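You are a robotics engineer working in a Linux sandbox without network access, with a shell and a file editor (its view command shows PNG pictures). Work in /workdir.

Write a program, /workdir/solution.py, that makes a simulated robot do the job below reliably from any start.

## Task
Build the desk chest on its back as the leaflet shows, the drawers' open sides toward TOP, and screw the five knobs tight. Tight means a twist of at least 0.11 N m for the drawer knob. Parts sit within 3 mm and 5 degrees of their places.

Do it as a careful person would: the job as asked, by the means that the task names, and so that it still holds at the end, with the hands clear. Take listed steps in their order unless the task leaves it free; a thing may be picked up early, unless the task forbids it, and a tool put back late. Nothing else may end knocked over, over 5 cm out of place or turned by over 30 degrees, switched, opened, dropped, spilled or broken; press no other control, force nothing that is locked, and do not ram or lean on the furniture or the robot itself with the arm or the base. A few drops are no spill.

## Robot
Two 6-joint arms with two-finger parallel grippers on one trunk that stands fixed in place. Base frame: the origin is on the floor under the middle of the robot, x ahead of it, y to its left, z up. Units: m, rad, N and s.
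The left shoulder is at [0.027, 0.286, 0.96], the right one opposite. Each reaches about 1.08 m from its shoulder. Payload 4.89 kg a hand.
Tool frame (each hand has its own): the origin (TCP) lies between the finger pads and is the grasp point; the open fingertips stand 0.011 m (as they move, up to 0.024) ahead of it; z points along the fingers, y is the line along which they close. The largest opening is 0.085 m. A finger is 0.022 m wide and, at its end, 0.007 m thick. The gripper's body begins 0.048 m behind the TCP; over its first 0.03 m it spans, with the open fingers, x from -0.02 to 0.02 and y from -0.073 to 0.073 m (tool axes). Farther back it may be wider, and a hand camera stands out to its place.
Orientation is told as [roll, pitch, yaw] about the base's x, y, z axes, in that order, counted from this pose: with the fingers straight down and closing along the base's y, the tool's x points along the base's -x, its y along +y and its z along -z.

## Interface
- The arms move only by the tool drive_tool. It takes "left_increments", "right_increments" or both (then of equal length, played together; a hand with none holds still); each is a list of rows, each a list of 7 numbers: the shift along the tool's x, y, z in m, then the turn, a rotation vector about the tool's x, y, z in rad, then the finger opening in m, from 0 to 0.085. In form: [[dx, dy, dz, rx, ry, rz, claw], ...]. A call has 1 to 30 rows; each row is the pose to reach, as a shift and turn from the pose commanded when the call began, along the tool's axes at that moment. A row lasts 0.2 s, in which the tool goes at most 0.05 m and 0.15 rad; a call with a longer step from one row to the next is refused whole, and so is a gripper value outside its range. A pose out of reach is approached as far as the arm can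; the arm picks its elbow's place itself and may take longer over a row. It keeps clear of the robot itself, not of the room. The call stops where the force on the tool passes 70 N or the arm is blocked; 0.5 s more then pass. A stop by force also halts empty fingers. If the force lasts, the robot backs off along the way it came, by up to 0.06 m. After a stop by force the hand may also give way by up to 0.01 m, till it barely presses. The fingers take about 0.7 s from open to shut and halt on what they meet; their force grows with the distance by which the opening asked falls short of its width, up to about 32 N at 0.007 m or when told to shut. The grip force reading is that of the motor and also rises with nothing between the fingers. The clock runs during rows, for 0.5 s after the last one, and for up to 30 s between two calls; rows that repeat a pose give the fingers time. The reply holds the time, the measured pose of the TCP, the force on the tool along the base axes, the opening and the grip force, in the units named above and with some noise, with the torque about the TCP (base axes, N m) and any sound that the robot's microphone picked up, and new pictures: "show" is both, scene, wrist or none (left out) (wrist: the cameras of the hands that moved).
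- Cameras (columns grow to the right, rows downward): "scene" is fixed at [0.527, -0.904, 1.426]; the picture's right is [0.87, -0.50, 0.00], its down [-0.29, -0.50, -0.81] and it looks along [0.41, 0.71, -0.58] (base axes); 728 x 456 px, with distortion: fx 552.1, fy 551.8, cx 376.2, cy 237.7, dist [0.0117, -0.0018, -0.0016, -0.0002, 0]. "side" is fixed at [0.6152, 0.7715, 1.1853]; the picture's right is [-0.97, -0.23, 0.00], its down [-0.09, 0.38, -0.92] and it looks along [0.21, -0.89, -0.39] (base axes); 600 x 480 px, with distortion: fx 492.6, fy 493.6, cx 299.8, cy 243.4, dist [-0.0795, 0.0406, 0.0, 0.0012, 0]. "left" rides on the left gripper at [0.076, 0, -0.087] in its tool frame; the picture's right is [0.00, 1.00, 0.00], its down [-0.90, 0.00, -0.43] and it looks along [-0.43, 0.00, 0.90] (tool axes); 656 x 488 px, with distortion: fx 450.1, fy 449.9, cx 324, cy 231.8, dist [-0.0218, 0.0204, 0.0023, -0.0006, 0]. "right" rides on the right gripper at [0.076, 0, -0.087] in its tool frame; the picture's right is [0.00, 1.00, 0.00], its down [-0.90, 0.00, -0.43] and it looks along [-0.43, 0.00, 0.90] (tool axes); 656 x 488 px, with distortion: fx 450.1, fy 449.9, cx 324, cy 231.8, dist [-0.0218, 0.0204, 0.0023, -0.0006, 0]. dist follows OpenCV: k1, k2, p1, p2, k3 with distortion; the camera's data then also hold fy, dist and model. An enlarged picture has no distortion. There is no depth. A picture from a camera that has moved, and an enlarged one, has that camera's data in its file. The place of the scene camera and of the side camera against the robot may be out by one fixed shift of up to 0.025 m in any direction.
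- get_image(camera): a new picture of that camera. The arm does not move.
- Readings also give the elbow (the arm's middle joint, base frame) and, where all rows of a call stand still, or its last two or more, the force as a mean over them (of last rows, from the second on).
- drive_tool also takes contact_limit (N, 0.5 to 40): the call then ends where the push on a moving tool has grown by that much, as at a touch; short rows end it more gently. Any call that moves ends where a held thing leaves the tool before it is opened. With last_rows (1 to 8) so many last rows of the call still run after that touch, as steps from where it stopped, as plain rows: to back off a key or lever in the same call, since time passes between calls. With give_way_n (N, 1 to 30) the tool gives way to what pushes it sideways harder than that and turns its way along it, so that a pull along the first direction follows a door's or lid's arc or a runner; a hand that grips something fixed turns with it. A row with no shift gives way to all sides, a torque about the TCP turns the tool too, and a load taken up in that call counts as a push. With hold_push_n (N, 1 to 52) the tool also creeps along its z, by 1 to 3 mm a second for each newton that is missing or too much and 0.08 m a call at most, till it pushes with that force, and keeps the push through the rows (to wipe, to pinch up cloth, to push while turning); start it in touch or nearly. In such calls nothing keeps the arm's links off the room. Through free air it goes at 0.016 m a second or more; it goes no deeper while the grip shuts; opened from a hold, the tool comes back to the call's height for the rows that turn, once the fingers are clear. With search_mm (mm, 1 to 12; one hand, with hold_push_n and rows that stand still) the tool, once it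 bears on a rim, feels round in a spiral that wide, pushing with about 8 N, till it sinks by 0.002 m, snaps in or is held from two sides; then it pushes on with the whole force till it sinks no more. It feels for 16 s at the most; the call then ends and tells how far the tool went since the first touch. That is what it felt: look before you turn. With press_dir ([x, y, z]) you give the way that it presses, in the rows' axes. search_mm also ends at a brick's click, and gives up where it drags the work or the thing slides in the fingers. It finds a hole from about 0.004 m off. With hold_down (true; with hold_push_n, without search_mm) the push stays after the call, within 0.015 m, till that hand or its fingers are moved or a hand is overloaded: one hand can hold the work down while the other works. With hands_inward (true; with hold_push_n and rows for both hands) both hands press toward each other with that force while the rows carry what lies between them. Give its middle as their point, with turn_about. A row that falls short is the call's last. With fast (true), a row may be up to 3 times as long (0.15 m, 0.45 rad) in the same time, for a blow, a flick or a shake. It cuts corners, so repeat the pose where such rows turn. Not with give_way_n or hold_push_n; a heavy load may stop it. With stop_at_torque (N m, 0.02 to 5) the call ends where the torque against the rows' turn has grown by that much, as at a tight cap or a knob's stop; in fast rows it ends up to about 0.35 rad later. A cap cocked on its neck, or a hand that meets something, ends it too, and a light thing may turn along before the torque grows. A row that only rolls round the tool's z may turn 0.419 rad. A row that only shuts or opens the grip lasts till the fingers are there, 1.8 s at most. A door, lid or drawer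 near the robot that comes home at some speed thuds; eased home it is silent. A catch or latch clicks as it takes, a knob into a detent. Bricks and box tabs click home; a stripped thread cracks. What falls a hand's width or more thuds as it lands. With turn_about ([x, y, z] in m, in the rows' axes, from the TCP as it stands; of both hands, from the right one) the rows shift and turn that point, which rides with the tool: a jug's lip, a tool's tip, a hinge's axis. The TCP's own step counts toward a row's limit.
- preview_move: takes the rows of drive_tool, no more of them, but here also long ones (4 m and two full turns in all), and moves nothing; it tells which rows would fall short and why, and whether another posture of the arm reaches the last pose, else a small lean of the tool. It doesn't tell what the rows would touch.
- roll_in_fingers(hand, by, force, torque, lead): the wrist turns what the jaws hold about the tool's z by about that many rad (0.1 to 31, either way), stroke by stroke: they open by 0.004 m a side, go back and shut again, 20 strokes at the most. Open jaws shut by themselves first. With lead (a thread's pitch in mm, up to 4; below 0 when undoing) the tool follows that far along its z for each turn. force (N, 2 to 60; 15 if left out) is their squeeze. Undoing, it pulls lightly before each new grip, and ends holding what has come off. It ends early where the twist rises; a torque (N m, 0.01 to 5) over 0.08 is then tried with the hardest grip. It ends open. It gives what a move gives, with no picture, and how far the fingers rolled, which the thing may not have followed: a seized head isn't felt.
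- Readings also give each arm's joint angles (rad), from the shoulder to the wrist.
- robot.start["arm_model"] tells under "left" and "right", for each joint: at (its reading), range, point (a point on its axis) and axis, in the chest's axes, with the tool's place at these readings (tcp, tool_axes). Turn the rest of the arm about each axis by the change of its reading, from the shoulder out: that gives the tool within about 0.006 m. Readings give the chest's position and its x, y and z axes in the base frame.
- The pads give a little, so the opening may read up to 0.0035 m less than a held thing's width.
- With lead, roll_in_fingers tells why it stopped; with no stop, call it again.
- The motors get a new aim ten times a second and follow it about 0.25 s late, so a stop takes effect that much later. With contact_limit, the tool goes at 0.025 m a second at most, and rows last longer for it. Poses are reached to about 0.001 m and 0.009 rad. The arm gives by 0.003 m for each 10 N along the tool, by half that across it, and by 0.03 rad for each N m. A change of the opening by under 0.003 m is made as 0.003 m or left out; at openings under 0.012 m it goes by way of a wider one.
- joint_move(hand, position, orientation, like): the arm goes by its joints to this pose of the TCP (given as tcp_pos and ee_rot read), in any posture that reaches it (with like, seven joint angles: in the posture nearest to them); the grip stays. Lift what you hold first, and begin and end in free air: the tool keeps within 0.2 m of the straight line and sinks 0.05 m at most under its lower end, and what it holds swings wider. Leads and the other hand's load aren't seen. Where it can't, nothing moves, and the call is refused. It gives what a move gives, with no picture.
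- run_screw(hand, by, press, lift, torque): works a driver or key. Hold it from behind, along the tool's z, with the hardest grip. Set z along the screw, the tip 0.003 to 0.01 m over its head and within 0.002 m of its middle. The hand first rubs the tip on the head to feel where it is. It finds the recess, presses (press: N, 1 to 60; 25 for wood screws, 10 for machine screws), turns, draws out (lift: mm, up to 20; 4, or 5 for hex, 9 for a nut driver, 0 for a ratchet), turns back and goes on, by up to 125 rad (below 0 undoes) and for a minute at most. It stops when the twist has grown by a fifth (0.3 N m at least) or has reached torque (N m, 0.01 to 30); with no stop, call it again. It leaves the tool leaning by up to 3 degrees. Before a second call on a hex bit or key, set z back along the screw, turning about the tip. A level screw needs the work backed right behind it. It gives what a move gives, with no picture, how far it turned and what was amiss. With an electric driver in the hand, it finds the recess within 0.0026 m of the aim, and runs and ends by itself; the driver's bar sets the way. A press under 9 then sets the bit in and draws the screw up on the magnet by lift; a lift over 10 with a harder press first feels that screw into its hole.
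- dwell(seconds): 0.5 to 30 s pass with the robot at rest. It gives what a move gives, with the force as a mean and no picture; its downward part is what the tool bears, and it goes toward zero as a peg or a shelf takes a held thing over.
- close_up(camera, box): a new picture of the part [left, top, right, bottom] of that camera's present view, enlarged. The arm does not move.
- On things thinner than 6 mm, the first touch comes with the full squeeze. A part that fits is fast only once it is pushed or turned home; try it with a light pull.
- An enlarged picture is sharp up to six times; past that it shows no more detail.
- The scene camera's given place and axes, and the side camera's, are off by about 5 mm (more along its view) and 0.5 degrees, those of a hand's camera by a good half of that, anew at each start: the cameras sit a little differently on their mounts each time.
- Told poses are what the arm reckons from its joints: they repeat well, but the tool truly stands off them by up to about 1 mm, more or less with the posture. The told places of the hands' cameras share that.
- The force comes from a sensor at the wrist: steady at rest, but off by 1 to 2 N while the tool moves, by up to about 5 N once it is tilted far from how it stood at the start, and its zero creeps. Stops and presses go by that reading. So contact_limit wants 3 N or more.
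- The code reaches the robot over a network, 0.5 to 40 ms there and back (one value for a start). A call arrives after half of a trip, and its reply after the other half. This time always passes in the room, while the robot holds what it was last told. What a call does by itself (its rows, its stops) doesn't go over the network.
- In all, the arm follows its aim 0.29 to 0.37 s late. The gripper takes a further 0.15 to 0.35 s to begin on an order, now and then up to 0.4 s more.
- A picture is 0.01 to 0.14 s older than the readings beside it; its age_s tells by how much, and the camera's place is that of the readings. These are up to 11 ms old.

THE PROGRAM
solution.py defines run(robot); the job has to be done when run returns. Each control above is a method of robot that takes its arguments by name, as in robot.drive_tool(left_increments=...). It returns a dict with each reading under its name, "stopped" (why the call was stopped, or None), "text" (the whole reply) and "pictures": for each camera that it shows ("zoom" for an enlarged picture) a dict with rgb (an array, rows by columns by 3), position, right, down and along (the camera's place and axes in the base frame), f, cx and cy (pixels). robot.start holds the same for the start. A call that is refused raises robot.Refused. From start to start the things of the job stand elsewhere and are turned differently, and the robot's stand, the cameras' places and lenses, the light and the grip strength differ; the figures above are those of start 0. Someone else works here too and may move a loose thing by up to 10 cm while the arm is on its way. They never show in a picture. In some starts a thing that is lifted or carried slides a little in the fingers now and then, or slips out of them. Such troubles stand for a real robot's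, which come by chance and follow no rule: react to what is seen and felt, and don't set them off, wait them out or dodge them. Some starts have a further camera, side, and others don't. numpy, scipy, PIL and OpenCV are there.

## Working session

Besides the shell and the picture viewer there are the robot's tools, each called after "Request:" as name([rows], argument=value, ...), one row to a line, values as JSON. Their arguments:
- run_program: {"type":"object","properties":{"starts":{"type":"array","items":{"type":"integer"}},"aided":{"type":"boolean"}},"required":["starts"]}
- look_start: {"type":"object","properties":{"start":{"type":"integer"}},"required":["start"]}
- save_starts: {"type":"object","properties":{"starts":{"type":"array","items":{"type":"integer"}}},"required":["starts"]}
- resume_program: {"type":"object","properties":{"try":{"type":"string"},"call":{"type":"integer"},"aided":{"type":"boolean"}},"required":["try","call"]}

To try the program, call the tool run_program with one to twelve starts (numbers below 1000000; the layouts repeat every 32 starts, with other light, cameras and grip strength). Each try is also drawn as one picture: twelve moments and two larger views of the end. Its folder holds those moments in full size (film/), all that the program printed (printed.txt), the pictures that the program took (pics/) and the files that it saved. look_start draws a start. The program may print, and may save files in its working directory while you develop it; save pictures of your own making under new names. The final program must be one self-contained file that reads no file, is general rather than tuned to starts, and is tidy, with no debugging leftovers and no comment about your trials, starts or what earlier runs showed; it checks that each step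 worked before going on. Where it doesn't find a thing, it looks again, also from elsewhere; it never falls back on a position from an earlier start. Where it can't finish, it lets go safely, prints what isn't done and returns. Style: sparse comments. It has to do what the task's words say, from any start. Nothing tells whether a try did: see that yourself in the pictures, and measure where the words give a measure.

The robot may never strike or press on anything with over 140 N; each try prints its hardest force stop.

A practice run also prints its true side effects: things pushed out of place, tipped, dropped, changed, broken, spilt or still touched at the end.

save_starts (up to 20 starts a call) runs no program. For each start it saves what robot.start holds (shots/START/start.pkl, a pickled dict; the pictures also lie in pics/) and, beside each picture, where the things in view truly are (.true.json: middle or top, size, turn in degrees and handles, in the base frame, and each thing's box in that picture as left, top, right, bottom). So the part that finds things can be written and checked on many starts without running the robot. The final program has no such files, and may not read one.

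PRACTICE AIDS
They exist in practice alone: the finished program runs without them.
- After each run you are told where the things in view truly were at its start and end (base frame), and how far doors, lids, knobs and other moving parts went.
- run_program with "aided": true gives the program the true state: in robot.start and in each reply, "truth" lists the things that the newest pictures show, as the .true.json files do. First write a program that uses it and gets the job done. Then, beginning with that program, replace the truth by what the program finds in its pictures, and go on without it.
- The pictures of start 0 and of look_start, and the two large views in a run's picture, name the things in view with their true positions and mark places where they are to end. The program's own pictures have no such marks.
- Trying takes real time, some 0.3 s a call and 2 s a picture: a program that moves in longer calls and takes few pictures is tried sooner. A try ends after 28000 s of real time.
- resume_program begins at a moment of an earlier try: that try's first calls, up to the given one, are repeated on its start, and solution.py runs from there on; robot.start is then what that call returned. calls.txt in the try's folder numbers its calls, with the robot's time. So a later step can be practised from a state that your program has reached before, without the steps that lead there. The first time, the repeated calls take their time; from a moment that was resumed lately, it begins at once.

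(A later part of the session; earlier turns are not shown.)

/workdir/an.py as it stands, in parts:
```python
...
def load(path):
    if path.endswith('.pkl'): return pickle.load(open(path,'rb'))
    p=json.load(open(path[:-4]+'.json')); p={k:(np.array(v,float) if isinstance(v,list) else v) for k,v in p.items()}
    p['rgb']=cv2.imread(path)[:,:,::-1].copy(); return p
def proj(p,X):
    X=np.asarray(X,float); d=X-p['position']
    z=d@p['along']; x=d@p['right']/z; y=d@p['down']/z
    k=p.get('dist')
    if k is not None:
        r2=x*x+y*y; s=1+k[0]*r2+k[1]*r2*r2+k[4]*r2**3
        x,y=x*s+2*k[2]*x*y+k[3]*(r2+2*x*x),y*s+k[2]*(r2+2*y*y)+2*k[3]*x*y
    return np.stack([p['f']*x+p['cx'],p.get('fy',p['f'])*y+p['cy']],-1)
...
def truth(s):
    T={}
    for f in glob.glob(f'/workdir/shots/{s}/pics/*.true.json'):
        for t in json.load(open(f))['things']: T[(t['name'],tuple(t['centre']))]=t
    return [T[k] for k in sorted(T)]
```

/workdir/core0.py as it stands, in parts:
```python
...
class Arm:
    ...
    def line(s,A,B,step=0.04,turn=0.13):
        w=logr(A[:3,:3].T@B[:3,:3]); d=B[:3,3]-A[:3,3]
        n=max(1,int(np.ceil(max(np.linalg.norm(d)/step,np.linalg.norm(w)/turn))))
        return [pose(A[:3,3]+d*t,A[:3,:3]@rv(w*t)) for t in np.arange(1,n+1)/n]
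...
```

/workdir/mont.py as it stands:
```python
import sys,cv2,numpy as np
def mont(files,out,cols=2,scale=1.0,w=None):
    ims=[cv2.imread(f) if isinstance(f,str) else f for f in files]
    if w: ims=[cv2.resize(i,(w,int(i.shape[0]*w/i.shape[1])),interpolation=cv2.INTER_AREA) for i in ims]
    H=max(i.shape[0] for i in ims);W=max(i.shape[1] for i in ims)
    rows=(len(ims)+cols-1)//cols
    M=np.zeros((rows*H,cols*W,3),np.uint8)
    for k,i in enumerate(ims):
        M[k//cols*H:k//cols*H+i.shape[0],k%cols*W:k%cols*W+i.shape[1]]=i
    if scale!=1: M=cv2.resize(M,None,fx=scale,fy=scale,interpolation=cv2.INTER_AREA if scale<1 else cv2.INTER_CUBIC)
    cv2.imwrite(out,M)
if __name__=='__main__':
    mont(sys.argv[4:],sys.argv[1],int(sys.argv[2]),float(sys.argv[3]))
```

```bash
cd /workdir && ls && cat core0.py && cat an.py && cat ba.py && cat ba2.py && cat reach.py
```

```text
an.py
ba.py
ba2.py
core0.py
exp.py
mont.py
pics
reach.py
runs
shots
solution.py
start0
tmp
import numpy as np, cv2, pickle
from scipy.spatial.transform import Rotation as Rot
DOWN=np.diag([-1.,1,-1])
def rv(v): return Rot.from_rotvec(v).as_matrix()
def logr(R): return Rot.from_matrix(R).as_rotvec()
def rot(rpy): return Rot.from_euler('xyz',rpy).as_matrix()@DOWN
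def rpy(R): return Rot.from_matrix(R@DOWN).as_euler('xyz')
def pose(p,R):
    T=np.eye(4); T[:3,:3]=R; T[:3,3]=p; return T
def ik(hand,T):
    s=1 if hand=='left' else -1
    z=T[:3,2]; W=T[:3,3]-0.242*z-[0.06,0.42*s,0.96]
    rho=np.hypot(W[0],W[1]); phi=np.arctan2(W[1],W[0])-np.arcsin(-0.134*s/rho)
    u=np.array([np.cos(phi),np.sin(phi),0]); n=np.array([-u[1],u[0],0])
    a=np.cross(z,n); a/=np.linalg.norm(a)
    P=W-0.1*a; r,h=P@u,P[2]; d=np.hypot(r,h)
    q4=np.arccos(np.clip((d*d-0.425**2-0.392**2)/(2*0.425*0.392),-1,1))
    q2=np.arctan2(r,h)-np.arctan2(0.392*np.sin(q4),0.425+0.392*np.cos(q4))
    q5=q2+q4+np.arctan2(a[2],a@u)
    q6=np.arccos(np.clip(-s*(z@n),-1,1))
    q7=s*np.arctan2(T[:3,1]@a*-1,-(T[:3,0]@a))
    return np.array([-s*phi,q2,0,q4,q5,q6,q7]),0.817-d
class Arm:
    def __init__(s,robot,hand):
        s.robot,s.hand=robot,hand; s.read(robot.start); s.cmd=s.T.copy(); s.claw=0.085
    def read(s,r):
        h=s.hand; s.r=r
        s.T=pose(r[h+'_tcp_pos'],rot(r[h+'_ee_rot'])); s.F=np.array(r[h+'_force']); s.M=np.array(r[h+'_moment'])
        s.gap=r[h+'_opening']; s.q=np.array(r[h+'_joint angles']); s.gf=r[h+'_grasp_force']
    def rows(s,Ts,claw=None,**kw):
        if claw is not None: s.claw=claw
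        for i in range(0,len(Ts),30):
            inv=np.linalg.inv(s.cmd); D=[inv@T for T in Ts[i:i+30]]
            rows=[[round(float(v),4) for v in (*d[:3,3],*logr(d[:3,:3]),s.claw)] for d in D]
            r=s.robot.drive_tool(**{s.hand+'_increments':rows},**kw)
            s.read(r)
            if r['stopped']: s.cmd=s.T.copy(); return r
            s.cmd=s.cmd@pose(rows[-1][:3],rv(rows[-1][3:6]))
        return r
    def line(s,A,B,step=0.04,turn=0.13):
        w=logr(A[:3,:3].T@B[:3,:3]); d=B[:3,3]-A[:3,3]
        n=max(1,int(np.ceil(max(np.linalg.norm(d)/step,np.linalg.norm(w)/turn))))
        return [pose(A[:3,3]+d*t,A[:3,:3]@rv(w*t)) for t in np.arange(1,n+1)/n]
    def move(s,*Ts,step=0.04,turn=0.13,hold=0,**kw):
        L=[];A=s.cmd
        for B in Ts: L+=s.line(A,B,step,turn); A=B
        return s.rows(L+[A]*hold,**kw)
    def settle(s,T,n=3):
        s.move(T)
        for _ in range(n):
            if np.linalg.norm(s.T[:3,3]-T[:3,3])<0.0008: break
            s.cmd[:3,3]=s.T[:3,3]; s.move(T)
    def err(s):
        return np.round(np.r_[s.T[:3,3]-s.cmd[:3,3],logr(s.T[:3,:3]@s.cmd[:3,:3].T)]*1000,1)
    def pic(s):
        r=s.robot.get_image(camera=s.hand); s.read(r) if s.hand+'_tcp_pos' in r else None; return r['pictures'][s.hand]
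def save(name,p,**kw):
    cv2.imwrite(name+'.png',p['rgb'][:,:,::-1]); pickle.dump({**p,**kw},open(name+'.pkl','wb'))
def proj(p,X):
    d=np.asarray(X,float)-p['position']; z=d@p['along']
    return np.stack([p['f']*(d@p['right'])/z+p['cx'],p['f']*(d@p['down'])/z+p['cy']],-1)
def zoom_at(robot,hand,p,X,k):
    u,v=proj(p,X); w,h=656/k/2,488/k/2
    u=np.clip(u,w,656-w); v=np.clip(v,h,488-h)
    return robot.close_up(camera=hand,box=[int(u-w),int(v-h),int(u+w),int(v+h)])['pictures']['zoom']
def aim(A,X,d,az,el):
    # camera looks at X from distance d; az = heading of the view, el = downward angle
    al=np.array([np.cos(az)*np.cos(el),np.sin(az)*np.cos(el),-np.sin(el)])
    Rm=rv([0,0,az])@rv([0,-(np.pi/2-el-0.444),0])@DOWN
    return pose(np.array(X)-al*d-Rm@[0.076,0,-0.087],Rm)
def tr(T,d):
    T=T.copy(); T[:3,3]+=d; return T
def log(A,tag):
    t=A.r['text']; extra=[l for l in t.split('\n') if not l.startswith(('left_','right_','chest','time'))]
    print(tag,'t%.0f'%A.r['time'],np.round(A.T[:3,3],4),'e',A.err(),'F',A.F,'M',A.M,'g',A.gap,A.gf,' | '.join(extra)[:300])
def log(A,tag):
    t=A.r['text']; extra=[l for l in t.split('\n') if not l.startswith(('left_','right_','chest','time','left joints','right joints'))]
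    print(tag,'t%.0f'%A.r['time'],np.round(A.T[:3,3],4),'e',A.err()[:3],'F',A.F,'M',A.M,'g',A.gap,' | '.join(extra)[:150].replace('the force on the tool changed by as much as was asked; the commanded pose now lies on the row',''))
def R_(kind,hand,t):
    if kind=='x': return rv([0,-t,0])@DOWN
    s=1 if hand=='left' else -1
    return rv([-s*t,0,0])@rv([0,0,s*np.pi/2])@DOWN
np.set_printoptions(suppress=True,linewidth=200)
import numpy as np, cv2, json, pickle, glob
def load(path):
    if path.endswith('.pkl'): return pickle.load(open(path,'rb'))
    p=json.load(open(path[:-4]+'.json')); p={k:(np.array(v,float) if isinstance(v,list) else v) for k,v in p.items()}
    p['rgb']=cv2.imread(path)[:,:,::-1].copy(); return p
def proj(p,X):
    X=np.asarray(X,float); d=X-p['position']
    z=d@p['along']; x=d@p['right']/z; y=d@p['down']/z
    k=p.get('dist')
    if k is not None:
        r2=x*x+y*y; s=1+k[0]*r2+k[1]*r2*r2+k[4]*r2**3
        x,y=x*s+2*k[2]*x*y+k[3]*(r2+2*x*x),y*s+k[2]*(r2+2*y*y)+2*k[3]*x*y
    return np.stack([p['f']*x+p['cx'],p.get('fy',p['f'])*y+p['cy']],-1)
def ray(p,uv):
    uv=np.asarray(uv,float).reshape(-1,1,2)
    K=np.array([[p['f'],0,p['cx']],[0,p.get('fy',p['f']),p['cy']],[0,0,1]])
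    n=cv2.undistortPoints(uv,K,p.get('dist')).reshape(-1,2)
    return n[:,:1]*p['right']+n[:,1:]*p['down']+p['along']
def back(p,uv,z):
    d=ray(p,uv); return p['position']+d*((z-p['position'][2])/d[:,2])[:,None]
def rect(p,z,x0,x1,y0,y1,res,grid=None):
    """rows: x increasing downward; cols: y increasing to the right"""
    xs=np.arange(x0,x1,res); ys=np.arange(y0,y1,res)
    X,Y=np.meshgrid(xs,ys,indexing='ij')
    uv=proj(p,np.stack([X,Y,np.full_like(X,z)],-1)).astype(np.float32)
    im=cv2.remap(p['rgb'],uv[...,0],uv[...,1],cv2.INTER_CUBIC)[:,:,::-1].copy()
    if grid:
        for x in np.arange(np.ceil(x0/grid)*grid,x1,grid):
            r=int(round((x-x0)/res)); cv2.line(im,(0,r),(12,r),(0,255,255),1); cv2.putText(im,'%.3f'%x,(14,r+4),0,0.4,(0,255,255),1)
            for y in np.arange(np.ceil(y0/grid)*grid,y1,grid):
                c=int(round((y-y0)/res)); cv2.circle(im,(c,r),1,(255,255,0),-1)
        for y in np.arange(np.ceil(y0/grid)*grid,y1,grid):
            c=int(round((y-y0)/res)); cv2.line(im,(c,0),(c,12),(0,255,255),1); cv2.putText(im,'%.3f'%y,(c-16,24),0,0.4,(0,255,255),1)
    return im
def truth(s):
    T={}
    for f in glob.glob(f'/workdir/shots/{s}/pics/*.true.json'):
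        for t in json.load(open(f))['things']: T[(t['name'],tuple(t['centre']))]=t
    return [T[k] for k in sorted(T)]
from an import *
import sys
from scipy.optimize import least_squares
from scipy.spatial.transform import Rotation as Rot
rv=lambda v: Rot.from_rotvec(v).as_matrix()
def corr(p,c):
    q=dict(p); R=np.stack([p['right'],p['down'],p['along']],1)
    U,_,V=np.linalg.svd(R); R=U@V
    q['position']=p['position']+R@c[:3]; R=R@rv(c[3:6]); q['right'],q['down'],q['along']=R.T; return q
def screw(p,X,rad=0.008):
    res=0.0002; g=np.arange(-rad-0.006,rad+0.006,res); A,B=np.meshgrid(g,g,indexing='ij')
    uv=proj(p,np.stack([X[0]+A,X[1]+B,X[2]+0*A],-1)).astype(np.float32)
    h,w=p['rgb'].shape[:2]; c=proj(p,X)
    if not(12<c[0]<w-12 and 12<c[1]<h-12): return None
    im=cv2.remap(p['rgb'].astype(np.float32),uv[...,0],uv[...,1],cv2.INTER_CUBIC,borderMode=cv2.BORDER_REPLICATE)
    f=(im[...,0]-im[...,1])/(im[...,0]+im[...,1]+10)
    k=np.arange(-30,31)*res; r=np.hypot(*np.meshgrid(k,k))
    K=(r>0.004)*(r<0.0058)*1.; K=K/K.sum()-(r<0.0032)/(r<0.0032).sum()
    s=cv2.filter2D(f,-1,K.astype(np.float32)); s[np.hypot(A,B)>rad]=0
    i,j=np.unravel_index(s.argmax(),s.shape)
    if s[i,j]<0.1: return None
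    c=np.array([A[i,j],B[i,j]])
    for _ in range(4):
        r=np.hypot(A-c[0],B-c[1]); ring=f[(r>0.0045)&(r<0.006)]; bg=np.median(ring); fg=np.median(f[r<0.0025])
        if ring.std()>0.25*(bg-fg): return None
        wgt=np.clip(((bg-f)/(bg-fg)-0.25)*2,0,1)*(r<0.005); c=np.array([(wgt*A).sum(),(wgt*B).sum()])/wgt.sum()
    return proj(p,X+[c[0],c[1],0])
S0=np.array([[-.035,-.151],[.021,-.151],[-.035,.151],[.021,.151],[.104,-.038],[.104,.038],[-.104,-.038],[-.104,.038]])
S0=np.c_[S0,np.full(8,0.7495)]
S0=np.r_[S0,[[-0.015,0.194,0.76],[-0.015,0.444,0.76],[-0.195,0.194,0.76]]]
if __name__=='__main__':
  for d,o in (('runs/006_start1',[0.849,-0.1,0]),('runs/006_start9',[0.849,0.05,0])):
    for h in 'lr':
        P=[load(f) for f in sorted(glob.glob(f'{d}/{h}[0-9][0-9].pkl'))]
        S=S0+o
        obs=[(i,j,screw(p,X)) for i,p in enumerate(P) for j,X in enumerate(S)]; obs=[o_ for o_ in obs if o_[2] is not None]
        def res(x):
            Q=[corr(p,x[:6]) for p in P]; X=S+x[6:].reshape(-1,3)
            return np.r_[np.concatenate([proj(Q[i],X[j])-uv for i,j,uv in obs]),x[6:]*10]
        r=least_squares(res,np.zeros(6+S.size),x_scale=0.001,loss='soft_l1',f_scale=0.5)
        e=r.fun[:2*len(obs)].reshape(-1,2)
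        print(d,h,len(obs),'cam',np.round(r.x[:6]*1000,2),'rms',e.std().round(2))
        X=S+r.x[6:].reshape(-1,3)-o
        print(np.round(X.T*1000,1))
        for i in range(len(P)):
            m=[k for k,o_ in enumerate(obs) if o_[0]==i]
            if m: print(' ',i,len(m),e[m].mean(0).round(2),e[m].std(0).round(2),end=';')
        print()
from ba import *
def model(m):
    a,b,c,d,e,z=m[:6]
    S=[[a-0.028,-b,z],[a+0.028,-b,z],[a-0.028,b,z],[a+0.028,b,z],[c+d,-e,z],[c+d,e,z],[c-d,-e,z],[c-d,e,z],[m[6],m[7],m[10]],[m[6],m[8],m[10]],[m[9],m[7],m[10]]]
    return np.array(S)
m0=np.array([-0.0045,0.1505,0.003,0.104,0.038,0.7485,-0.0145,0.1965,0.4425,-0.193,0.758])
sets=[(sorted(glob.glob('runs/006_start1/l[0-9][0-9].pkl'))+['runs/007_start1/a_over.pkl']+['runs/005_start1/r%d.pkl'%i for i in range(5)],[0.849,-0.1,0]),
(sorted(glob.glob('runs/006_start1/r[0-9][0-9].pkl'))+['runs/005_start1/p%d.pkl'%i for i in range(3)]+['runs/007_start1/end.pkl','runs/007_start1/a_overR.pkl'],[0.849,-0.1,0]),
(sorted(glob.glob('runs/006_start9/l[0-9][0-9].pkl')),[0.849,0.05,0]),(sorted(glob.glob('runs/006_start9/r[0-9][0-9].pkl')),[0.849,0.05,0])]
D=[]
for fs,o in sets:
    P=[load(f) for f in fs]; S=model(m0)+o
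    obs=[(i,j,screw(p,X)) for i,p in enumerate(P) for j,X in enumerate(S)]; D.append((P,[o_ for o_ in obs if o_[2] is not None],np.array(o)))
def res(x):
    out=[]; M=model(m0+x[:11])
    for k,(P,obs,o) in enumerate(D):
        y=x[11+10*k:21+10*k]; Q=[corr(p,y[:6]) for p in P]; X=M@rv([0,0,y[9]]).T+o+y[6:9]
        out+=[proj(Q[i],X[j])-uv for i,j,uv in obs]+[y[6:9]*100]
    return np.concatenate(out)
r=least_squares(res,np.zeros(51),x_scale=0.001,loss='soft_l1',f_scale=0.5)
print(np.round((m0+r.x[:11])*1000,2),r.fun.std())
print(np.round(r.x[11:].reshape(4,10)*1000,2))
np.save('tmp/cal1.npy',r.x[11:].reshape(4,10))
exec(open('/workdir/core0.py').read())
def R_(kind,hand,t):
    if kind=='x': return rv([0,-t,0])@DOWN
    s=1 if hand=='left' else -1
    return rv([-s*t,0,0])@rv([0,0,s*np.pi/2])@DOWN
parts={'sideL':('x',(-0.109,0.42),(0,0.1235)),'sideR':('x',(-0.109,0.365),(0,-0.1235)),
'floor':('y',(0.011,0.32),(0.057,0)),'shelf':('y',(0.111,0.32),(-0.006,0)),'top':('y',(0.061,0.32),(-0.069,0)),
'div0':('x',(-0.064,0.206),(0.0255,0)),'divR':('x',(-0.064,0.206),(-0.0375,-0.0405)),'footR':('x',(-0.159,0.225),(0.087,-0.1235)),'footL':('x',(-0.159,0.295),(0.087,0.1235))}
ts=[0,0.2,0.4,0.6,0.8,1.0]
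for o in [(0.899,-0.1),(0.899,-0.05),(0.849,-0.1),(0.849,-0.05),(0.849,0.05)]:
    print('station',o)
    for n,(k,a,b) in parts.items():
        line='%6s'%n
        for h in('left','right'):
            for nm,c,zs in(('pick',a,(0.828,0.86)),('put',b,(0.83,0.93 if n[:4]!='side' else 0.86))):
                line+=' |%s %s'%(h[0],nm)+''.join('%5d'%(1000*min(ik(h,pose([o[0]+c[0],o[1]+c[1],z],R_(k,h,t)))[1] for z in zs)) for t in ts)
        print(line)
```

```bash
cd /workdir && cat exp.py && ls runs && ls shots/1 shots/1/pics && cat shots/1/pics/*scene*.true.json | head -c 6000
```

```text
def run(robot):
    L,R=Arm(robot,'left'),Arm(robot,'right')
    A=R; R.claw=0; f=open('log.txt','w')
    def knob():
        r=robot.get_image(camera='left'); T=r['truth'] if isinstance(r['truth'],list) else r['truth']['things']
        return [t for t in T if 'knob' in t['name']]
    A.move(tr(A.cmd,[0,0,0.005])); A.cmd=A.T.copy(); log(A,'0')
    for k in range(4):
        r=robot.roll_in_fingers(hand='right',by=15,force=15,torque=0.05,lead=1.0); A.read(r); A.cmd=A.T.copy()
        print([l for l in r['text'].split('\n') if not l.startswith(('left_','right_','chest','left joints','right joints'))],A.T[:3,3],A.q[6],A.gap,knob(),file=f)
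        if 'twist' in r['text'] or 'tight' in r['text']: break
    A.move(pose(A.T[:3,3],rv([0,0,1.0])@DOWN),claw=0.034); A.move(A.cmd,hold=3); print('open',A.M,file=f)
    A.move(A.cmd,claw=0)
    for k in range(24):
        A.move(pose(A.cmd[:3,3],rv([0,0,-0.06])@A.cmd[:3,:3]),hold=2)
        print(k,A.err()[5],A.F,A.M,[l for l in A.r['text'].split('\n') if 'sound' in l or 'hear' in l],[(t['centre'][2],t['yaw']) for t in knob()] if k%3==2 else '',file=f)
    A.move(A.cmd,claw=0.034); A.move(tr(A.cmd,[0,0,0.05]))
    save('k_onL',zoom_at(robot,'left',L.pic(),[0.8127,-0.1,0.85],5)); f.close()
002_start1
003_start0
004_start0
005_start1
006_start1
006_start9
007_start1
008_start1
009_start1
010_start1
011_start1
012_start1
013_start1
014_start1
shots/1:
pics
start.pkl

shots/1/pics:
000_left.json
000_left.png
000_left.true.json
000_right.json
000_right.png
000_right.true.json
000_scene.json
000_scene.png
000_scene.true.json
000_side.json
000_side.png
000_side.true.json
{"time_s": 0.0, "things": [{"name": "chest side", "centre": [0.739, 0.32, 0.789], "size": [0.014, 0.165, 0.09], "yaw": 90.0, "tilt": 180, "foot_top_z": [0.744, 0.834], "box": [161, 313, 229, 406]}, {"name": "chest side", "centre": [0.739, 0.265, 0.789], "size": [0.014, 0.165, 0.09], "yaw": -90.0, "tilt": 0, "foot_top_z": [0.744, 0.834], "box": [195, 303, 256, 385]}, {"name": "chest top", "centre": [0.91, 0.22, 0.787], "size": [0.245, 0.012, 0.085], "yaw": -90.0, "tilt": 0, "foot_top_z": [0.744, 0.829], "box": [147, 218, 254, 302]}, {"name": "chest shelf", "centre": [0.96, 0.22, 0.787], "size": [0.245, 0.012, 0.085], "yaw": -90.0, "tilt": 0, "foot_top_z": [0.744, 0.829], "box": [210, 204, 242, 233]}, {"name": "chest floor", "centre": [0.86, 0.22, 0.787], "size": [0.245, 0.012, 0.085], "yaw": -90.0, "tilt": 0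, "foot_top_z": [0.744, 0.829], "box": [145, 234, 270, 330]}, {"name": "drawer divider", "centre": [0.785, 0.21, 0.786], "size": [0.01, 0.056, 0.085], "yaw": -90.0, "tilt": 0, "foot_top_z": [0.744, 0.829], "box": [222, 283, 251, 326]}, {"name": "drawer divider", "centre": [0.785, 0.158, 0.786], "size": [0.01, 0.056, 0.085], "yaw": -90.0, "tilt": 0, "foot_top_z": [0.744, 0.829], "box": [247, 267, 274, 309]}, {"name": "drawer divider", "centre": [0.785, 0.106, 0.786], "size": [0.01, 0.056, 0.085], "yaw": -90.0, "tilt": 0, "foot_top_z": [0.744, 0.829], "box": [271, 252, 297, 294]}, {"name": "chest foot", "centre": [0.69, 0.195, 0.787], "size": [0.028, 0.02, 0.085], "yaw": -90.0, "tilt": 0, "foot_top_z": [0.744, 0.829], "box": [260, 317, 285, 353]}, {"name": "chest foot", "centre": [0.69, 0.125, 0.787], "size": [0.028, 0.02, 0.085], "yaw": -90.0, "tilt": 0, "foot_top_z": [0.744, 0.829], "box": [294, 295, 317, 330]}, {"name": "small drawer", "centre": [0.693, -0.07, 0.787], "size": [0.07, 0.05, 0.094], "yaw": 165.0, "tilt": 0, "foot_top_z": [0.74, 0.834], "box": [367, 226, 406, 286]}, {"name": "small drawer", "centre": [0.651, -0.451, 0.787], "size": [0.07, 0.05, 0.094], "yaw": -63.0, "tilt": 0, "foot_top_z": [0.74, 0.834], "box": [508, 148, 546, 202]}, {"name": "small drawer", "centre": [0.858, -0.515, 0.787], "size": [0.07, 0.05, 0.094], "yaw": 99.0, "tilt": 0, "foot_top_z": [0.74, 0.834], "box": [459, 92, 497, 142]}, {"name": "wide drawer", "centre": [0.92, -0.416, 0.787], "size": [0.11, 0.05, 0.094], "yaw": 11.0, "tilt": 0, "foot_top_z": [0.74, 0.834], "box": [406, 94, 457, 149]}, {"name": "wide drawer", "centre": [1.019, -0.565, 0.787], "size": [0.11, 0.05, 0.094], "yaw": 165.0, "tilt": 0, "foot_top_z": [0.74, 0.834], "box": [426, 51, 463, 106]}, {"name": "drawer knob",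 "centre": [0.71, -0.202, 0.751], "size": [0.023, 0.023, 0.023], "yaw": -125.0, "tilt": 0, "foot_top_z": [0.74, 0.763], "box": [422, 219, 433, 233]}]}
```

```bash
cd /workdir && mkdir -p tmp && python3 mont.py tmp/m_scene.png 4 0.62 $(for s in 0 1 2 3 4 5 6 7 8 9 10 11 12 13 14 15; do echo shots/$s/pics/000_scene.png; done) && python3 mont.py tmp/m_hand.png 4 0.6 $(for s in 0 1 5 9; do echo shots/$s/pics/000_left.png shots/$s/pics/000_right.png; done); python3 - <<'E'
from an import *
import pickle
for s in range(16):
    T=truth(s); st=pickle.load(open(f'shots/{s}/start.pkl','rb'))
    fl=[t for t in T if t['name']=='chest floor'][0]['centre']; O=np.array([fl[0]-0.011,fl[1]-0.32])
    print(s,'O',O.round(3),'L',np.round(st['left_tcp_pos'],2),'R',np.round(st['right_tcp_pos'],2), st['chest position'], np.round(st['chest axes'][0],3))
    print('   ',' '.join('%s(%.2f,%.2f,%d)'%(t['name'][0] if 'knob' not in t['name'] else 'k',t['centre'][0],t['centre'][1],t['yaw']) for t in T if t['name'] in('small drawer','wide drawer','drawer knob')))
E
```

```text
0 O [ 0.899 -0.1  ] L [0.57 0.16 1.04] R [ 0.63 -0.23  1.01] [-0.0, 0.0002, 0.96] [1. 0. 0.]
    k(0.79,-0.31,155) s(0.79,-0.46,157) s(0.90,-0.34,-67) s(1.07,-0.25,-55) w(0.96,-0.44,-156) w(1.07,-0.39,-89)
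1 O [ 0.849 -0.1  ] L [0.68 0.29 1.05] R [ 0.72 -0.34  1.01] [0.0001, 0.0002, 0.9601] [1. 0. 0.]
    k(0.71,-0.20,-125) s(0.65,-0.45,-63) s(0.69,-0.07,165) s(0.86,-0.52,99) w(0.92,-0.42,11) w(1.02,-0.56,165)
2 O [ 0.849 -0.05 ] L [0.71 0.37 0.98] R [ 0.54 -0.16  1.  ] [-0.0002, -0.0001, 0.9599] [1. 0. 0.]
    k(0.64,-0.09,-127) s(0.72,-0.33,-80) s(1.03,-0.24,-10) s(1.05,-0.36,55) w(0.88,-0.31,-97) w(1.00,-0.52,45)
3 O [ 0.849 -0.05 ] L [0.64 0.34 1.07] R [ 0.72 -0.27  0.99] [-0.0001, -0.0001, 0.96] [1. 0. 0.]
    k(0.77,-0.24,-70) s(0.68,-0.18,-32) s(0.75,-0.35,91) s(1.05,-0.28,-30) w(0.78,-0.44,-172) w(0.89,-0.30,-16)
4 O [ 0.899 -0.1  ] L [0.65 0.32 1.07] R [ 0.53 -0.18  1.08] [0.0002, 0.0001, 0.96] [1. 0. 0.]
    k(0.92,-0.31,-33) s(0.72,-0.55,-21) s(0.74,-0.28,-163) s(0.91,-0.40,88) w(0.89,-0.58,-61) w(1.13,-0.43,27)
5 O [ 0.899 -0.05 ] L [0.59 0.39 0.99] R [ 0.65 -0.23  0.99] [-0.0001, -0.0002, 0.96] [1. 0. 0.]
    k(0.71,-0.55,76) s(0.72,-0.24,94) s(0.79,-0.39,-109) s(0.89,-0.29,127) w(1.06,-0.29,-96) w(1.13,-0.49,-180)
6 O [0.849 0.   ] L [0.62 0.38 1.07] R [ 0.57 -0.21  1.08] [-0.0003, 0.0001, 0.9599] [1. 0. 0.]
    k(0.83,-0.23,-13) s(0.68,-0.02,-74) s(0.79,-0.49,-45) s(0.93,-0.51,-70) w(0.73,-0.24,-24) w(0.93,-0.30,125)
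7 O [ 0.849 -0.05 ] L [0.68 0.31 1.06] R [ 0.53 -0.19  1.06] [0.0002, 0.0001, 0.96] [1. 0. 0.]
    k(0.68,-0.00,-88) s(0.74,-0.41,-163) s(0.83,-0.51,-73) s(1.02,-0.14,-86) w(0.91,-0.29,156) w(1.04,-0.44,18)
8 O [ 0.849 -0.1  ] L [0.57 0.24 0.98] R [ 0.69 -0.29  1.03] [0.0, -0.0, 0.9598] [1. 0. 0.]
    k(0.93,-0.37,-86) s(0.69,-0.42,25) s(0.80,-0.64,-92) s(1.01,-0.58,-56) w(1.00,-0.31,-177) w(1.12,-0.37,-57)
9 O [0.849 0.05 ] L [0.54 0.27 1.07] R [ 0.54 -0.14  1.02] [-0.0001, -0.0, 0.9599] [1. 0. 0.]
    k(0.72,-0.36,122) s(0.70,-0.26,66) s(0.80,-0.20,155) s(0.81,-0.47,-118) w(0.99,-0.33,157) w(1.06,-0.13,96)
10 O [ 0.849 -0.05 ] L [0.59 0.29 1.02] R [ 0.63 -0.29  1.03] [0.0, -0.0, 0.96] [1. 0. 0.]
    k(0.68,-0.02,53) s(0.81,-0.41,118) s(0.92,-0.32,-31) s(1.05,-0.33,-158) w(0.91,-0.49,-75) w(1.02,-0.20,72)
11 O [ 0.849 -0.1  ] L [0.63 0.31 1.05] R [ 0.54 -0.31  1.01] [-0.0, 0.0001, 0.9602] [1. 0. 0.]
    k(0.71,-0.31,82) s(0.67,-0.45,-38) s(0.87,-0.47,-158) s(1.04,-0.41,23) w(0.84,-0.36,-83) w(0.87,-0.65,100)
12 O [ 0.849 -0.05 ] L [0.55 0.29 1.07] R [ 0.69 -0.26  1.03] [0.0, -0.0001, 0.96] [1. 0. 0.]
    k(0.70,-0.09,-8) s(0.68,-0.16,160) s(0.83,-0.48,55) s(0.86,-0.32,-25) w(1.00,-0.28,91) w(1.01,-0.45,-129)
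13 O [ 0.849 -0.05 ] L [0.72 0.34 1.03] R [ 0.51 -0.23  1.05] [0.0002, 0.0, 0.9601] [1. 0. 0.]
    k(0.65,-0.02,92) s(0.68,-0.44,-134) s(0.79,-0.59,-91) s(0.84,-0.38,-90) w(0.99,-0.26,-29) w(1.01,-0.46,-93)
14 O [ 0.849 -0.1  ] L [0.54 0.16 1.06] R [ 0.52 -0.2   1.05] [0.0003, -0.0001, 0.96] [1. 0. 0.]
    k(0.69,-0.18,-21) s(0.72,-0.58,-86) s(0.93,-0.65,-126) s(1.01,-0.11,29) w(0.95,-0.37,-64) w(1.00,-0.51,-111)
15 O [0.849 0.   ] L [0.53 0.31 1.06] R [ 0.54 -0.16  1.04] [-0.0, -0.0001, 0.9601] [1. 0. 0.]
    k(0.91,-0.42,-76) s(0.67,-0.11,139) s(0.81,-0.40,51) s(0.98,-0.46,119) w(0.88,-0.26,-109) w(1.07,-0.32,117)
```

View /workdir/tmp/m_scene.png

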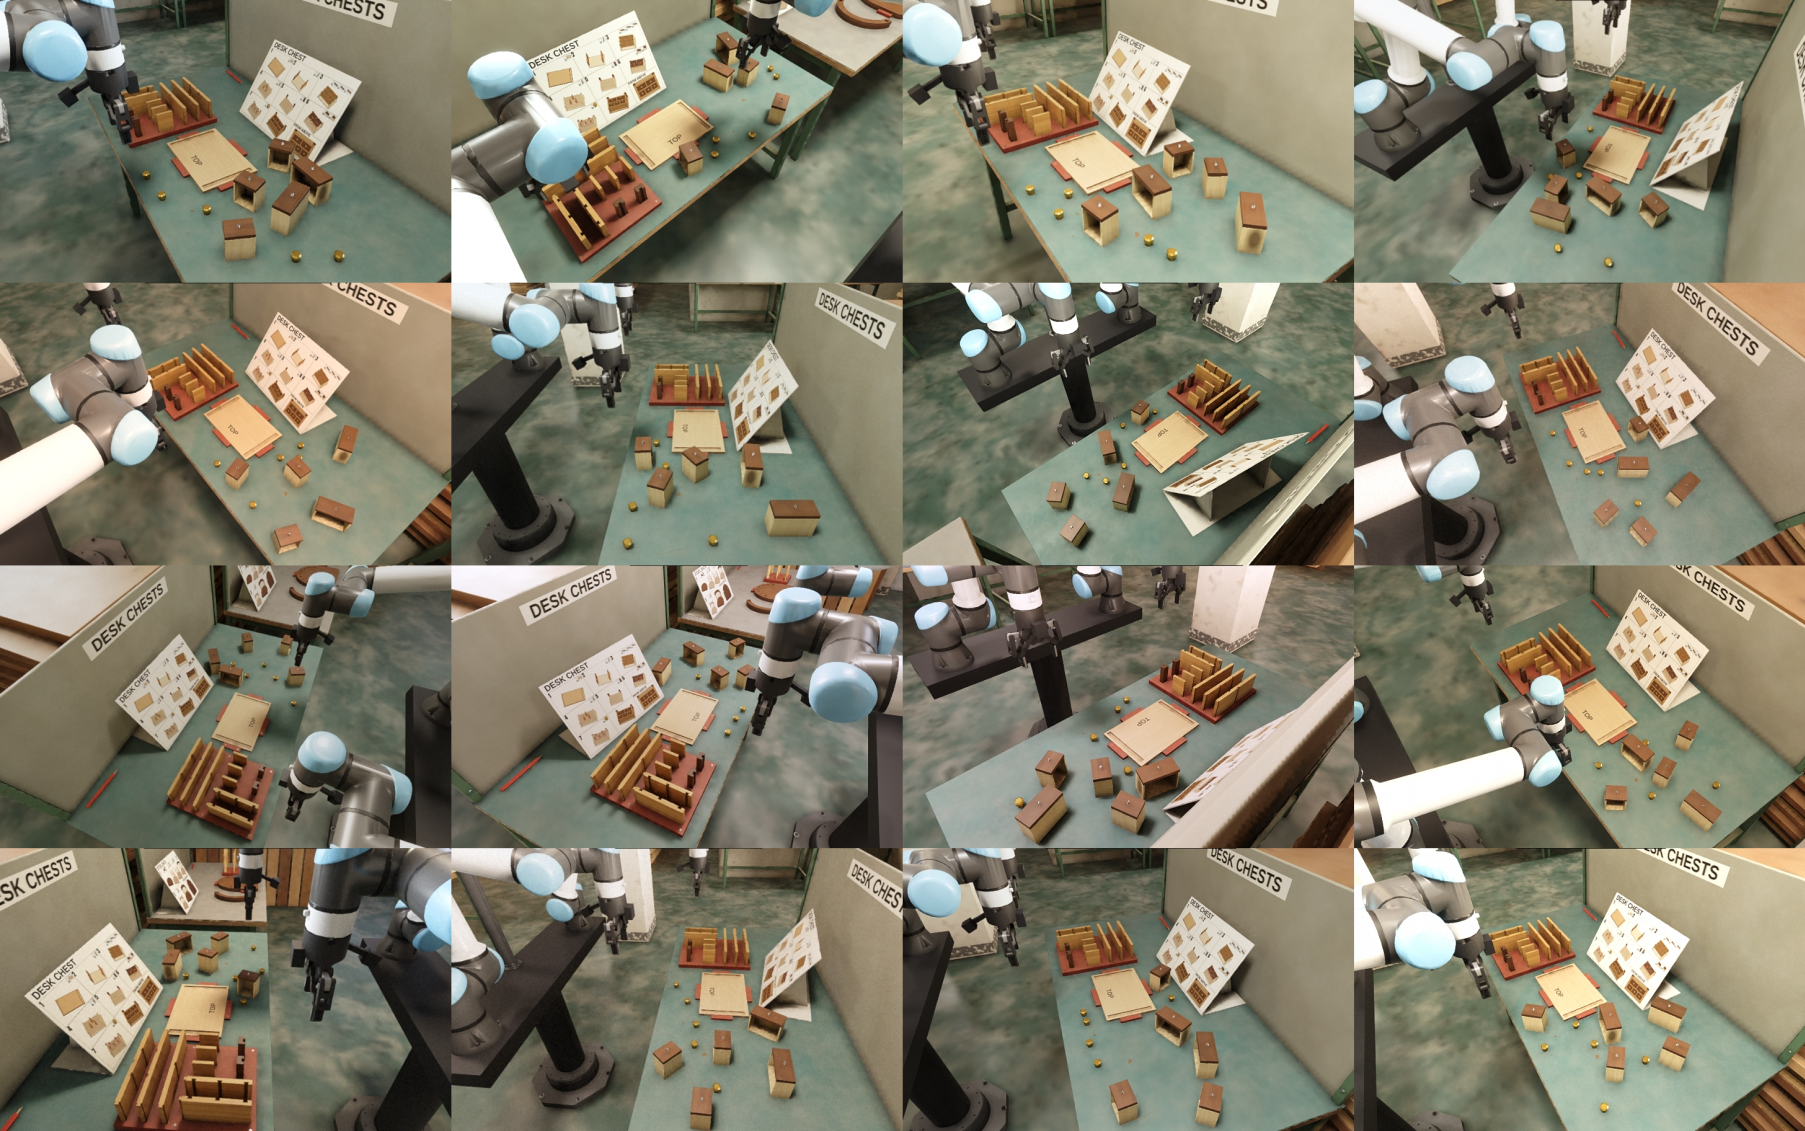

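View /workdir/tmp/m_hand.png

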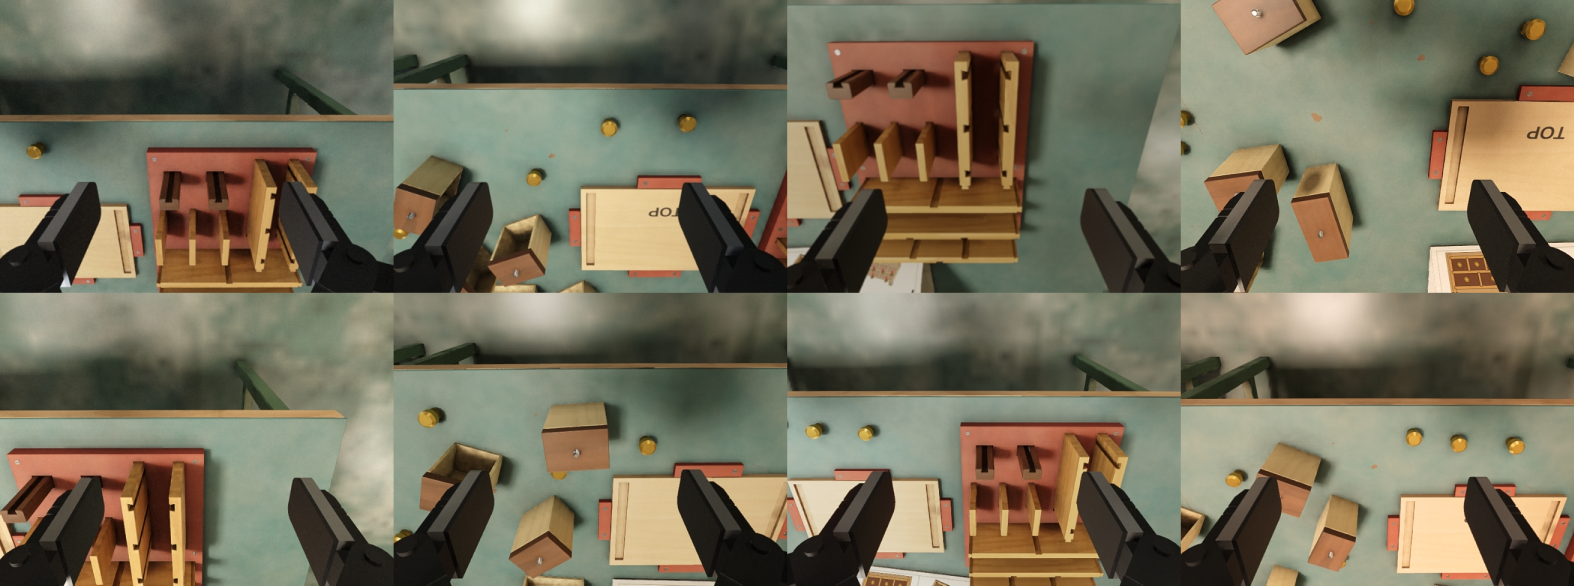

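```bash
cd /workdir && python3 - <<'E'
from an import *
ims=[]
for s,O in ((5,(0.899,-0.05)),(13,(0.849,-0.05)),(7,(0.849,-0.05)),(6,(0.849,0))):
    p=load(f'shots/{s}/pics/000_scene.png'); im=cv2.resize(p['rgb'][:,:,::-1].copy(),None,fx=1.3,fy=1.3)
    def L(a,b,c):
        A=proj(p,np.array(a)+[*O,0.74])*1.3;B=proj(p,np.array(b)+[*O,0.74])*1.3; cv2.line(im,tuple(A.astype(int)),tuple(B.astype(int)),c,1)
    for x in (0.2,0.3,0.4): L([x,-0.3,0],[x,0.3,0],(0,255,255))
    for y in (-0.2,0,0.2): L([0.1,y,0],[0.45,y,0],(0,255,255))
    Q=[[0.2,-0.21,0],[0.2,0.21,0],[0.35,0.21,0.26],[0.35,-0.21,0.26]]
    for i in range(4): L(Q[i],Q[(i+1)%4],(0,0,255))
    Q=[[-0.09,-0.14,0.01],[0.096,-0.14,0.01],[0.096,0.14,0.01],[-0.09,0.14,0.01]]
    for i in range(4): L(Q[i],Q[(i+1)%4],(255,0,0))
    ims.append(im)
cv2.imwrite('tmp/a.png',np.vstack([np.hstack(ims[:2]),np.hstack(ims[2:])]))
E
ls runs/005_start1 runs/002_start1 runs/003_start0| head -60
```

```text
runs/002_start1:
pics

runs/003_start0:
a0.pkl
a0.png
a1.pkl
a1.png
b0.pkl
b0.png
b1.pkl
b1.png
b2.pkl
b2.png
b3.pkl
b3.png
b4.pkl
b4.png
b5.pkl
b5.png
calls.txt
film
film.png
pics
printed.txt
solution.py

runs/005_start1:
calls.txt
d0.pkl
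d0.png
d0_z0.pkl
d0_z0.png
d0_z1.pkl
d0_z1.png
film
film.png
k0.pkl
k0.png
k0_z0.pkl
k0_z0.png
k1.pkl
k1.png
k1_z0.pkl
k1_z0.png
p0.pkl
p0.png
p1.pkl
p1.png
p1_z0.pkl
p1_z0.png
p1_z1.pkl
p1_z1.png
p2.pkl
p2.png
p2_z0.pkl
p2_z0.png
p2_z1.pkl
p2_z1.png
pics
```

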